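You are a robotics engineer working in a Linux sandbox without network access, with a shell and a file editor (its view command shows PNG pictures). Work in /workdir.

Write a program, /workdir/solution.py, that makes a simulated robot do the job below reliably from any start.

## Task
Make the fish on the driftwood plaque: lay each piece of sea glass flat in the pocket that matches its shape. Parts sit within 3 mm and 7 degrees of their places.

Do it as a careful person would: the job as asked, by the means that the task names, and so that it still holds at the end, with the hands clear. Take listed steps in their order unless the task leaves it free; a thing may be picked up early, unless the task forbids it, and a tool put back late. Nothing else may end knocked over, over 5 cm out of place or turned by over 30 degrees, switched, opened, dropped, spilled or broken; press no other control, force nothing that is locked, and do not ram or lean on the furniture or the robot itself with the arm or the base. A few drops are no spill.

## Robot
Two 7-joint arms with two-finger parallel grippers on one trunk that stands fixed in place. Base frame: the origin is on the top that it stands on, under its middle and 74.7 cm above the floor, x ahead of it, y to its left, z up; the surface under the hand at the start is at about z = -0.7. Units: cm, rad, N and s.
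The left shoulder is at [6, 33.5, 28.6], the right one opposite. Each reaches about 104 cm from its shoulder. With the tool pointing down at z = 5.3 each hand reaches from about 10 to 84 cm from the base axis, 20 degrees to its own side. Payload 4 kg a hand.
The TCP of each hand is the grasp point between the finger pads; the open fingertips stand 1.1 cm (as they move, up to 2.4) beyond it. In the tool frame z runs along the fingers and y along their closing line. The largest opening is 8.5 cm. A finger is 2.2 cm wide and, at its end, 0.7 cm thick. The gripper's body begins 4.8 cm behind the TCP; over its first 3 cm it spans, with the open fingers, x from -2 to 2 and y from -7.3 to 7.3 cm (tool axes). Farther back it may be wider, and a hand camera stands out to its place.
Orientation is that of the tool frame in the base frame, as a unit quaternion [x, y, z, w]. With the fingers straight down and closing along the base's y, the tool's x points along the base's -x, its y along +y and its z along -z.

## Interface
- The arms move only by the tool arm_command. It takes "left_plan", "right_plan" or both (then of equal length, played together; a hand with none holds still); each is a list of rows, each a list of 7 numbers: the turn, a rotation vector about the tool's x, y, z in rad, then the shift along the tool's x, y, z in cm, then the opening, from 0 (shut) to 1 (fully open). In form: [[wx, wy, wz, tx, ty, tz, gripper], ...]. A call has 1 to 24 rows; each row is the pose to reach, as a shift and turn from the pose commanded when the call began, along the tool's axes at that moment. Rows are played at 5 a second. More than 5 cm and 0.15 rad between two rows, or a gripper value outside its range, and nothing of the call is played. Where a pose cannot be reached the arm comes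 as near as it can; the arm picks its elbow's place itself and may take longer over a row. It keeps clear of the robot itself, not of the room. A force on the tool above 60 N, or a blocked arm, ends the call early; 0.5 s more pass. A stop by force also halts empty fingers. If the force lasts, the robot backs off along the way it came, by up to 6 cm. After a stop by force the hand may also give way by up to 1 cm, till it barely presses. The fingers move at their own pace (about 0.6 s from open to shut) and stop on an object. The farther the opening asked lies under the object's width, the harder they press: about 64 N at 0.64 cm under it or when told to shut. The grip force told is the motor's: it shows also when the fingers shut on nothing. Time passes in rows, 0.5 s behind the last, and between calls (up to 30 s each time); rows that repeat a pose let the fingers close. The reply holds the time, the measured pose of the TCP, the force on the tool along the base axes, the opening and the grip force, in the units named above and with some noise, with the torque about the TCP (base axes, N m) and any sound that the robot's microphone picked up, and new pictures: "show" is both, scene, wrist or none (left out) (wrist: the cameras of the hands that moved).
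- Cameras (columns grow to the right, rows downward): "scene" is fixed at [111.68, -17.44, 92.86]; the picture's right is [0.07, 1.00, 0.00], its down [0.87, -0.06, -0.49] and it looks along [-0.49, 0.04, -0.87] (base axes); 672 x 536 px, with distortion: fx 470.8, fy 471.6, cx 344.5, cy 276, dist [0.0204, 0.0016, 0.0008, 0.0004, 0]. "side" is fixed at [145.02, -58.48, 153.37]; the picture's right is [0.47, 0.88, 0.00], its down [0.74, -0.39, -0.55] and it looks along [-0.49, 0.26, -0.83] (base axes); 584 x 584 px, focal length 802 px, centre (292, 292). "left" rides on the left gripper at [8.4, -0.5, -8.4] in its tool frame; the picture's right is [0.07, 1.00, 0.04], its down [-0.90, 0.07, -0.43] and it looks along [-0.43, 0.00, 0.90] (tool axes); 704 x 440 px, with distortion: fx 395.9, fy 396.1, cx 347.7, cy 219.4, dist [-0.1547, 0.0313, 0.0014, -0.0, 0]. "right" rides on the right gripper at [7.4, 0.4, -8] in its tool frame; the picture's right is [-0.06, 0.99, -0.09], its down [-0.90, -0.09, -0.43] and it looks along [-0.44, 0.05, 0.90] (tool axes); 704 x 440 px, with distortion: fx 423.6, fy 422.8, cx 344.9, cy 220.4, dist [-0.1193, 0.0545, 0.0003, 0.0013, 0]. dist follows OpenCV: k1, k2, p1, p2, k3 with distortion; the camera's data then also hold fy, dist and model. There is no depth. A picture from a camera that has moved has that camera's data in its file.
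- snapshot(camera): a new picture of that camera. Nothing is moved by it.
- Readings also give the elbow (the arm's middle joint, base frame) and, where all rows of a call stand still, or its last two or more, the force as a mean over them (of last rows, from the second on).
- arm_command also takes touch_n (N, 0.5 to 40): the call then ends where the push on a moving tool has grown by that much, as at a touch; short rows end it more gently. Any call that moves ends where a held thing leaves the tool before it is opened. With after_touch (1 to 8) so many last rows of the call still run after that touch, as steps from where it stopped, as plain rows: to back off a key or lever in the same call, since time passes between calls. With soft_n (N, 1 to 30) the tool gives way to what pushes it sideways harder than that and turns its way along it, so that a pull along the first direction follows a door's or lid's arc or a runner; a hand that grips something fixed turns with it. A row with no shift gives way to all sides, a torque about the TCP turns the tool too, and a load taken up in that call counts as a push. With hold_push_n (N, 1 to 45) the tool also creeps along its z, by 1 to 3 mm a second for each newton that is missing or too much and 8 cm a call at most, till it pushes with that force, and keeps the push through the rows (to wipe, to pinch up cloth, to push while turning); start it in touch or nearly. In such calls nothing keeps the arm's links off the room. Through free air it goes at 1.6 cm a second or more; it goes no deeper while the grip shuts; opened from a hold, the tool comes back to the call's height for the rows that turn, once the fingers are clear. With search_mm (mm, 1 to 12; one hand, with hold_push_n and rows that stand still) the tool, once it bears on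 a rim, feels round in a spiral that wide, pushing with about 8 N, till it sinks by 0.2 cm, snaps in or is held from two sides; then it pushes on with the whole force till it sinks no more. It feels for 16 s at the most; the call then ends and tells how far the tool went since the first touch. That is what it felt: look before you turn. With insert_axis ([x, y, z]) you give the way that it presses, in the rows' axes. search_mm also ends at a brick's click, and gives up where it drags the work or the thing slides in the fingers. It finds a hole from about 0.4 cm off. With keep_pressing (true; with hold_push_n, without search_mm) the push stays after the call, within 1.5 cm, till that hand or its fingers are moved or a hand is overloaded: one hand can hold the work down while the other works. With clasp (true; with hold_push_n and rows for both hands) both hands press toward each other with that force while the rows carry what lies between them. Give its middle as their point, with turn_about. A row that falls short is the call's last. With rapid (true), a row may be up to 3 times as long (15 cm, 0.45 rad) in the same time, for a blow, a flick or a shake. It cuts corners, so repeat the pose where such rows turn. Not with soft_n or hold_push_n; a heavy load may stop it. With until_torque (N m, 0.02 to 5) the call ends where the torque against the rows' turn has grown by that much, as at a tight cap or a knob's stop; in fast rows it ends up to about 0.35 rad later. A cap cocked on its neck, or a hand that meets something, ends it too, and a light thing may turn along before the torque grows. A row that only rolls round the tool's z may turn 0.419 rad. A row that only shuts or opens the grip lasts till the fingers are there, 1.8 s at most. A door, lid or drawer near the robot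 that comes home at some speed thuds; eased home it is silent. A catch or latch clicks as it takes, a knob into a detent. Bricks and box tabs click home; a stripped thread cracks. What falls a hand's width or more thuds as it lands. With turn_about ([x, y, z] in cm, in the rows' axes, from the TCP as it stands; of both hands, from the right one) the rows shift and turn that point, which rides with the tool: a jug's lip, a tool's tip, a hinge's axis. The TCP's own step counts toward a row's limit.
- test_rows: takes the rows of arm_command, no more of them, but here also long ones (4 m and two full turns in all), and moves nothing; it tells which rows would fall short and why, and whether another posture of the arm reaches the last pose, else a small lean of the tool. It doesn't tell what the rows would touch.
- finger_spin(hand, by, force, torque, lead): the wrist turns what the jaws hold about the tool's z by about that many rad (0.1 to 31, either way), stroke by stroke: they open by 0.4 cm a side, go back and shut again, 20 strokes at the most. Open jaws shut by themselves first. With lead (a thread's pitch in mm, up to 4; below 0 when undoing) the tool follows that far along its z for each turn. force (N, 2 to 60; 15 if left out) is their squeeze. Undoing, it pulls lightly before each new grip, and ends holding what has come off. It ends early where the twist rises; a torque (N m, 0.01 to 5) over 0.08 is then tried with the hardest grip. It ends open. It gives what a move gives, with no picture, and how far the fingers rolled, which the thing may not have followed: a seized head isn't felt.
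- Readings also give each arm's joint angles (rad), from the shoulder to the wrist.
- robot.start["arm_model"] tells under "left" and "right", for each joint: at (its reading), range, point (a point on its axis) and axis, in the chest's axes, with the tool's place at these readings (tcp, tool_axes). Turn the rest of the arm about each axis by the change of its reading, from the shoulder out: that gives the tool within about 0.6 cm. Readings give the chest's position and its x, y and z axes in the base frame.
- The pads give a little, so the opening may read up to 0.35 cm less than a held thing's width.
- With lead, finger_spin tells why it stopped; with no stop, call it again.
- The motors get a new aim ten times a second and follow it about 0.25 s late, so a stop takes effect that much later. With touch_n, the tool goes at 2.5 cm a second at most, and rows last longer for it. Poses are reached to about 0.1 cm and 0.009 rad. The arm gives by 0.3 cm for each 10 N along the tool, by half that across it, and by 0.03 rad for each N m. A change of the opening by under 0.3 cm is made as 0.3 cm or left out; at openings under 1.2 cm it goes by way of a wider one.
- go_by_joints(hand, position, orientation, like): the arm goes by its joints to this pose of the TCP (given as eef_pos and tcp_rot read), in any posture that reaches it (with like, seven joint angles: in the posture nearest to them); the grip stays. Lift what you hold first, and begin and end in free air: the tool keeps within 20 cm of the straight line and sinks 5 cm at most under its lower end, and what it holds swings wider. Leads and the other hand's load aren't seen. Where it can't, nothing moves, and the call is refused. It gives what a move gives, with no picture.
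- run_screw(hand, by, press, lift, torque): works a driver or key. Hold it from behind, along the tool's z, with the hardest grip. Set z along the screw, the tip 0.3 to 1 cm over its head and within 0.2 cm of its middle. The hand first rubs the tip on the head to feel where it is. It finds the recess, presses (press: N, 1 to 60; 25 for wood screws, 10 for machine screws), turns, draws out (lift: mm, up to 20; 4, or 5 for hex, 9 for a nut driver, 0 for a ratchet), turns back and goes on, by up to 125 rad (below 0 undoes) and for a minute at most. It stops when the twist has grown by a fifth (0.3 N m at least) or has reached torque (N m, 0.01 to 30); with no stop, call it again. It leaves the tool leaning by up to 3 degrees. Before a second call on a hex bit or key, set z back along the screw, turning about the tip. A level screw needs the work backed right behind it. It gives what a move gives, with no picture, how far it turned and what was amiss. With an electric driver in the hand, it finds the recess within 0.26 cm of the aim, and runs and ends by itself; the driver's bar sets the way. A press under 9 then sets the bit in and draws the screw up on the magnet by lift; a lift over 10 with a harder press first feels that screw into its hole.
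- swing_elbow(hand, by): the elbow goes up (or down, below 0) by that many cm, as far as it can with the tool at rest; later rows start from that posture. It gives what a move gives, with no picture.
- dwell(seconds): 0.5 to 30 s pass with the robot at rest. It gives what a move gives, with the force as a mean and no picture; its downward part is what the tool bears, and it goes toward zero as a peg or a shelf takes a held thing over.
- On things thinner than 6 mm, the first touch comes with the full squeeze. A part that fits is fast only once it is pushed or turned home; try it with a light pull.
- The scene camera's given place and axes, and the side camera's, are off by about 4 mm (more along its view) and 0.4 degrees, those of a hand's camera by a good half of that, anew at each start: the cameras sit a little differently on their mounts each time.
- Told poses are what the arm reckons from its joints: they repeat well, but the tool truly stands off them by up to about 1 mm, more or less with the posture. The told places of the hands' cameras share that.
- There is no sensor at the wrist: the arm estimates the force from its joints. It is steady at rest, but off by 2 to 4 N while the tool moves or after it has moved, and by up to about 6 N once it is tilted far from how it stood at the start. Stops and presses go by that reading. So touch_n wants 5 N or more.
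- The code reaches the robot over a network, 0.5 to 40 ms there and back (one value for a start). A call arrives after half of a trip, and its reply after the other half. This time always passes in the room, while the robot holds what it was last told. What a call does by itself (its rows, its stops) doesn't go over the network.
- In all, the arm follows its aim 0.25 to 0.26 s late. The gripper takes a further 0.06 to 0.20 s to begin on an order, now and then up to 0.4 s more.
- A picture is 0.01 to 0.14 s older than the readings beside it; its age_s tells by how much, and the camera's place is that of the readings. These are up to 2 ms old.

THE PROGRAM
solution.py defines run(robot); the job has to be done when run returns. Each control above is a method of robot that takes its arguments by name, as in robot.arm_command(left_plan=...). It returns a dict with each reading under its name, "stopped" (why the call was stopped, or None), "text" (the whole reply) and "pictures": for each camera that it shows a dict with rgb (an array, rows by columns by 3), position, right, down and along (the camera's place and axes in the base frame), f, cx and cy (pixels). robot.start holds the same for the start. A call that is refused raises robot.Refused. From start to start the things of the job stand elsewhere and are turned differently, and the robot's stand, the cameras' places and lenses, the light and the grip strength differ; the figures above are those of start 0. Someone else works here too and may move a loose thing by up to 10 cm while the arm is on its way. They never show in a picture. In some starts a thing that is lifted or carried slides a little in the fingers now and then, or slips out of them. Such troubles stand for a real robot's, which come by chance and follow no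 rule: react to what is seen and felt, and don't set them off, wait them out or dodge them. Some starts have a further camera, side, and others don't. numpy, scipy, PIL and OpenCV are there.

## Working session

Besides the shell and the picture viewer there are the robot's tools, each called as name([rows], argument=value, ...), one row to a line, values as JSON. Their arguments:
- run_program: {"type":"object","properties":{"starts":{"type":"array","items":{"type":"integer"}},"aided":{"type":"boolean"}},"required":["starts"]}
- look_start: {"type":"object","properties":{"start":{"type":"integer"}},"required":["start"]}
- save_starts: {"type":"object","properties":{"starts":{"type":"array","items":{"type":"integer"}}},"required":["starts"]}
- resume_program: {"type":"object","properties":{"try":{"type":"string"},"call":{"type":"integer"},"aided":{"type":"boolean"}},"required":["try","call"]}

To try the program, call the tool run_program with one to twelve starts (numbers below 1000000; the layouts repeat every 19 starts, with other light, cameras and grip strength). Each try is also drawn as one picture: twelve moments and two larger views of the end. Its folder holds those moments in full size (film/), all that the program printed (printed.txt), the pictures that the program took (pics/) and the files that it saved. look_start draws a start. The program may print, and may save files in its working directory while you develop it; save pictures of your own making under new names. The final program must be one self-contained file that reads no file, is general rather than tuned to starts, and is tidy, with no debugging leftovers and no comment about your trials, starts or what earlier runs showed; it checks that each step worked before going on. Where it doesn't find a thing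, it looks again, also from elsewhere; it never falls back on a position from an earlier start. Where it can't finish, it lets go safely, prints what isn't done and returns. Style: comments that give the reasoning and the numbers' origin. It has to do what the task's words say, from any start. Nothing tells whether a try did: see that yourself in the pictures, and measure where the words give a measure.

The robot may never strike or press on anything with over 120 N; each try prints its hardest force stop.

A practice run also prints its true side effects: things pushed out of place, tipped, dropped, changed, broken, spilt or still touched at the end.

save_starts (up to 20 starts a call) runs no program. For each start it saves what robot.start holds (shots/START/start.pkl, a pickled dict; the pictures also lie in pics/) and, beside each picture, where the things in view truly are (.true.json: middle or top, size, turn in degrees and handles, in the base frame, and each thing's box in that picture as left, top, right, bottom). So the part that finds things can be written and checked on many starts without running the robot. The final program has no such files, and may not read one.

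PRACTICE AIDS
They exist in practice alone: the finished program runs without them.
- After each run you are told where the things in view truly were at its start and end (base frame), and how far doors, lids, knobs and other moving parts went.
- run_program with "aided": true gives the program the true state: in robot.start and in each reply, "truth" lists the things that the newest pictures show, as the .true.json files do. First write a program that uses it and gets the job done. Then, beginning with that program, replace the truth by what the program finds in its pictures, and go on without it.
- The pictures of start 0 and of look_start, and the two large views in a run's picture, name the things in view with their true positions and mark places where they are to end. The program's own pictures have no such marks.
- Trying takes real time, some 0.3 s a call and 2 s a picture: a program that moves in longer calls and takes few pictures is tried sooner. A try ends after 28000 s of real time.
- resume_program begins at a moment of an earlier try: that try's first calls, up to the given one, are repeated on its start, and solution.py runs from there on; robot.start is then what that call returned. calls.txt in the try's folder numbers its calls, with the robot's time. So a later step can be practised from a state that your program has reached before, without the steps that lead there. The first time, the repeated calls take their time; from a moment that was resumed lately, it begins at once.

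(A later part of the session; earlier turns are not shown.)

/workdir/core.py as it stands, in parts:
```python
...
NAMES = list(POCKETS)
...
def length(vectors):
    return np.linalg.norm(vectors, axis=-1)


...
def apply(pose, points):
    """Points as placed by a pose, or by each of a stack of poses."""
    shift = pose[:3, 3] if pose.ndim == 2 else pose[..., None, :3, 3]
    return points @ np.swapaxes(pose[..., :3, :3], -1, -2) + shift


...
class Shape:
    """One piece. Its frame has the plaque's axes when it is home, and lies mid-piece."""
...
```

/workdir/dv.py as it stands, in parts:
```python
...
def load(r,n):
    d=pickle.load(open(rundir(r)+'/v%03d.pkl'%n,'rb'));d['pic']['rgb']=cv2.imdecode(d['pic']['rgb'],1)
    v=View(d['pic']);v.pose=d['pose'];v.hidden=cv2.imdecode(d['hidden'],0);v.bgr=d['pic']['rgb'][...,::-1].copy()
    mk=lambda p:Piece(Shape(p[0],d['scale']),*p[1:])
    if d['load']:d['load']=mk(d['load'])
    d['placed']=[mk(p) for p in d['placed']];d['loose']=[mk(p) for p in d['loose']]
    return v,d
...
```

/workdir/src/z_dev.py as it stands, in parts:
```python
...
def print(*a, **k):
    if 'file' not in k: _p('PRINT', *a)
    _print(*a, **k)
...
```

View /workdir/v/a.png

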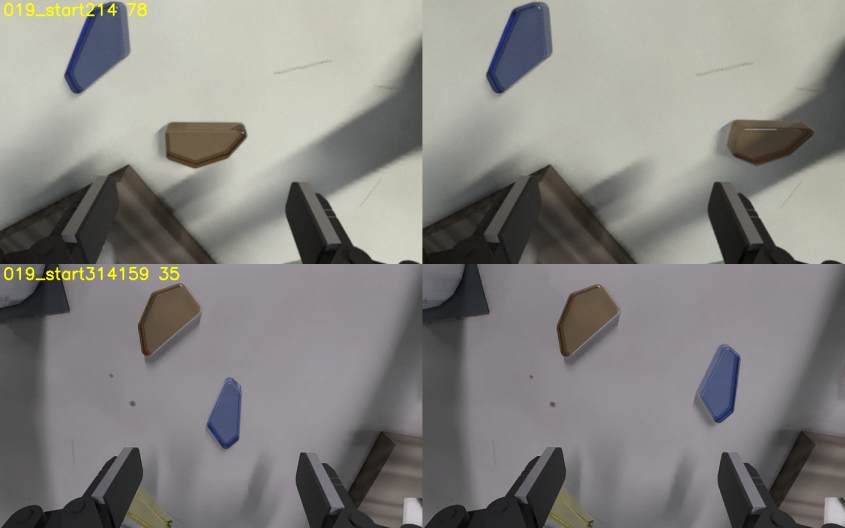

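View /workdir/runs/019_start5003/film.png

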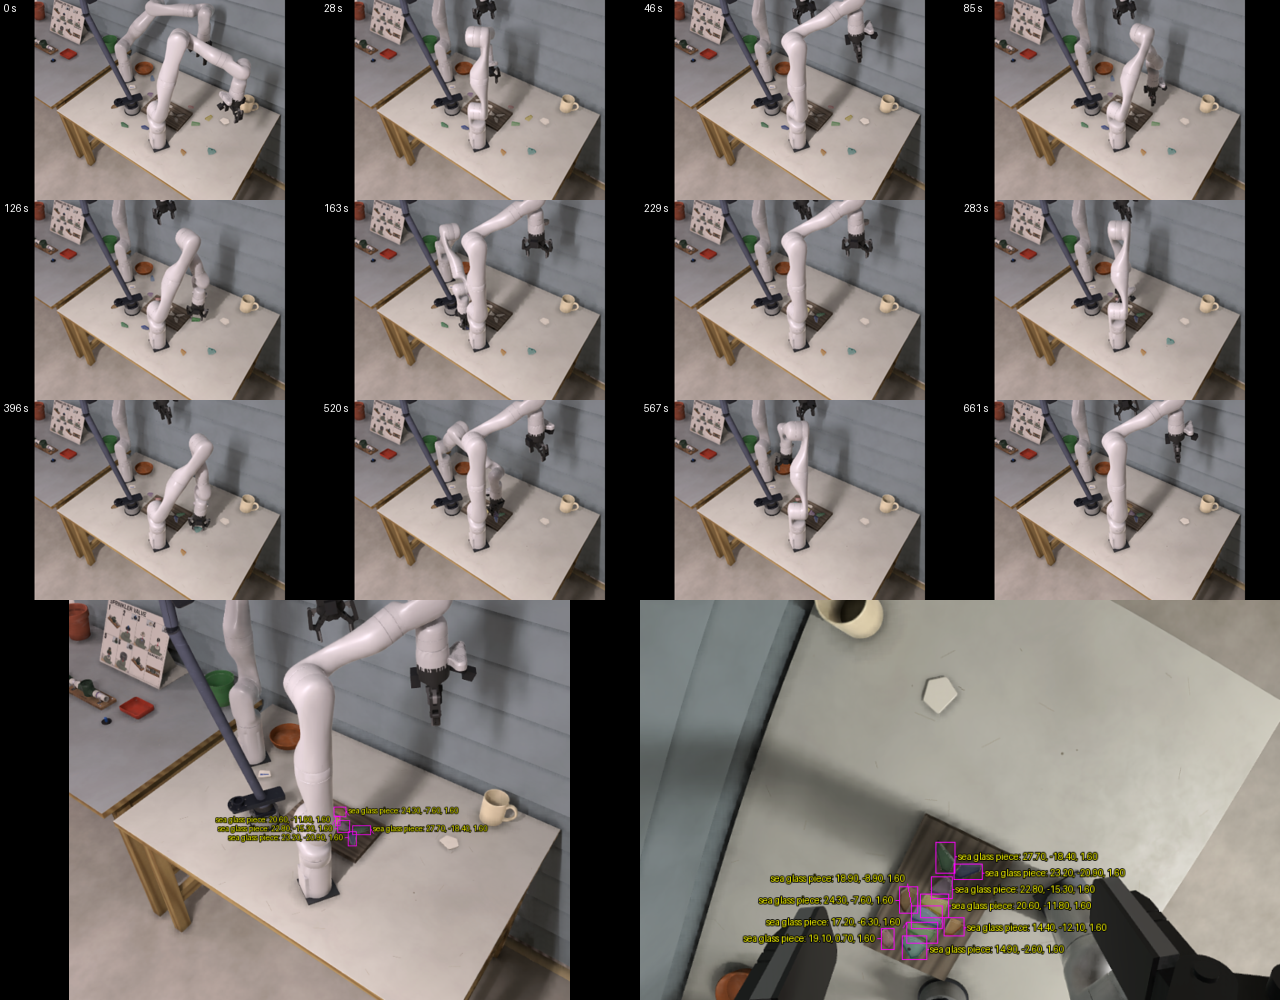

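```bash
cd /workdir && python3 - <<'E'
from core import *
import glob,pickle
np.set_printoptions(precision=2,suppress=True)
D={i:[] for i in range(10)};SZ={i:[] for i in range(10)}
for f in sorted(glob.glob('runs/01[478]_*/v0[0-4]*.pkl')):
    d=pickle.load(open(f,'rb'))
    for i,pose,hue,ag,zoom in d['loose']:
        if zoom<20 or ag<.85:continue
        for t in d['truth'] or []:
            if 'glass' in str(t) and 'centre' in t and length(np.array(t['centre'])-pose[:3,3])<1:
                D[i].append(apply(np.linalg.inv(pose),np.array(t['centre'],float))[:2]/d['scale']);SZ[i].append(np.array(t['size'][:2])/d['scale'])
for i in range(10):
    o=Shape(i,1).outline;print(f'{NAMES[i]:15}',len(D[i]),'true middle - seen centroid',np.median(D[i],0),'| box middle - centroid',(o.min(0)+o.max(0))/2,'| size',np.median(SZ[i],0),np.ptp(o,axis=0))
E
cmp solution.py final_v1.py && cmp solution.py runs/019_start212/solution.py && echo "solution.py is the tried file"; grep -n -E "open\(|pickle|truth|import os|time\." solution.py; tail -14 solution.py
```

```text
head            13 true middle - seen centroid [-0.37  0.11] | box middle - centroid [-0.34  0.16] | size [4.81 5.1 ] [4.71 5.04]
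front slice     42 true middle - seen centroid [0.1  0.28] | box middle - centroid [0.1 0.3] | size [3.22 5.91] [3.13 5.81]
middle slice    54 true middle - seen centroid [-0.03 -0.43] | box middle - centroid [-0.   -0.32] | size [3.24 6.05] [3.19 5.89]
rear slice      30 true middle - seen centroid [0.1  0.22] | box middle - centroid [0.04 0.14] | size [3.28 5.51] [3.26 5.42]
tail root       2 true middle - seen centroid [0.21 0.05] | box middle - centroid [ 0.22 -0.01] | size [4.08 3.79] [4.01 3.77]
upper tail fin  19 true middle - seen centroid [-0.    0.23] | box middle - centroid [0.02 0.23] | size [4.82 4.72] [4.75 4.62]
lower tail fin  29 true middle - seen centroid [ 0.   -0.23] | box middle - centroid [ 0.01 -0.14] | size [4.39 4.1 ] [4.38 4.08]
back fin        47 true middle - seen centroid [-0.29  0.24] | box middle - centroid [-0.2   0.17] | size [5.23 2.97] [5.14 2.91]
belly fin       54 true middle - seen centroid [-0.27 -0.18] | box middle - centroid [-0.24 -0.21] | size [4.04 2.86] [3.92 2.81]
bubble          48 true middle - seen centroid [ 0.02 -0.01] | box middle - centroid [0.02 0.02] | size [3.64 3.05] [3.6 3. ]
solution.py is the tried file
            with reporting():
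                hand.park()


def run(robot):
    job = Job(robot)
    with reporting():
        persist(job.survey)
        persist(job.fill_pockets)
    job.park()
    if job.empty:
        print("Not done; not in its pocket:", ", ".join(NAMES[index] for index in job.empty))
    else:
        print("The fish is complete.")
```

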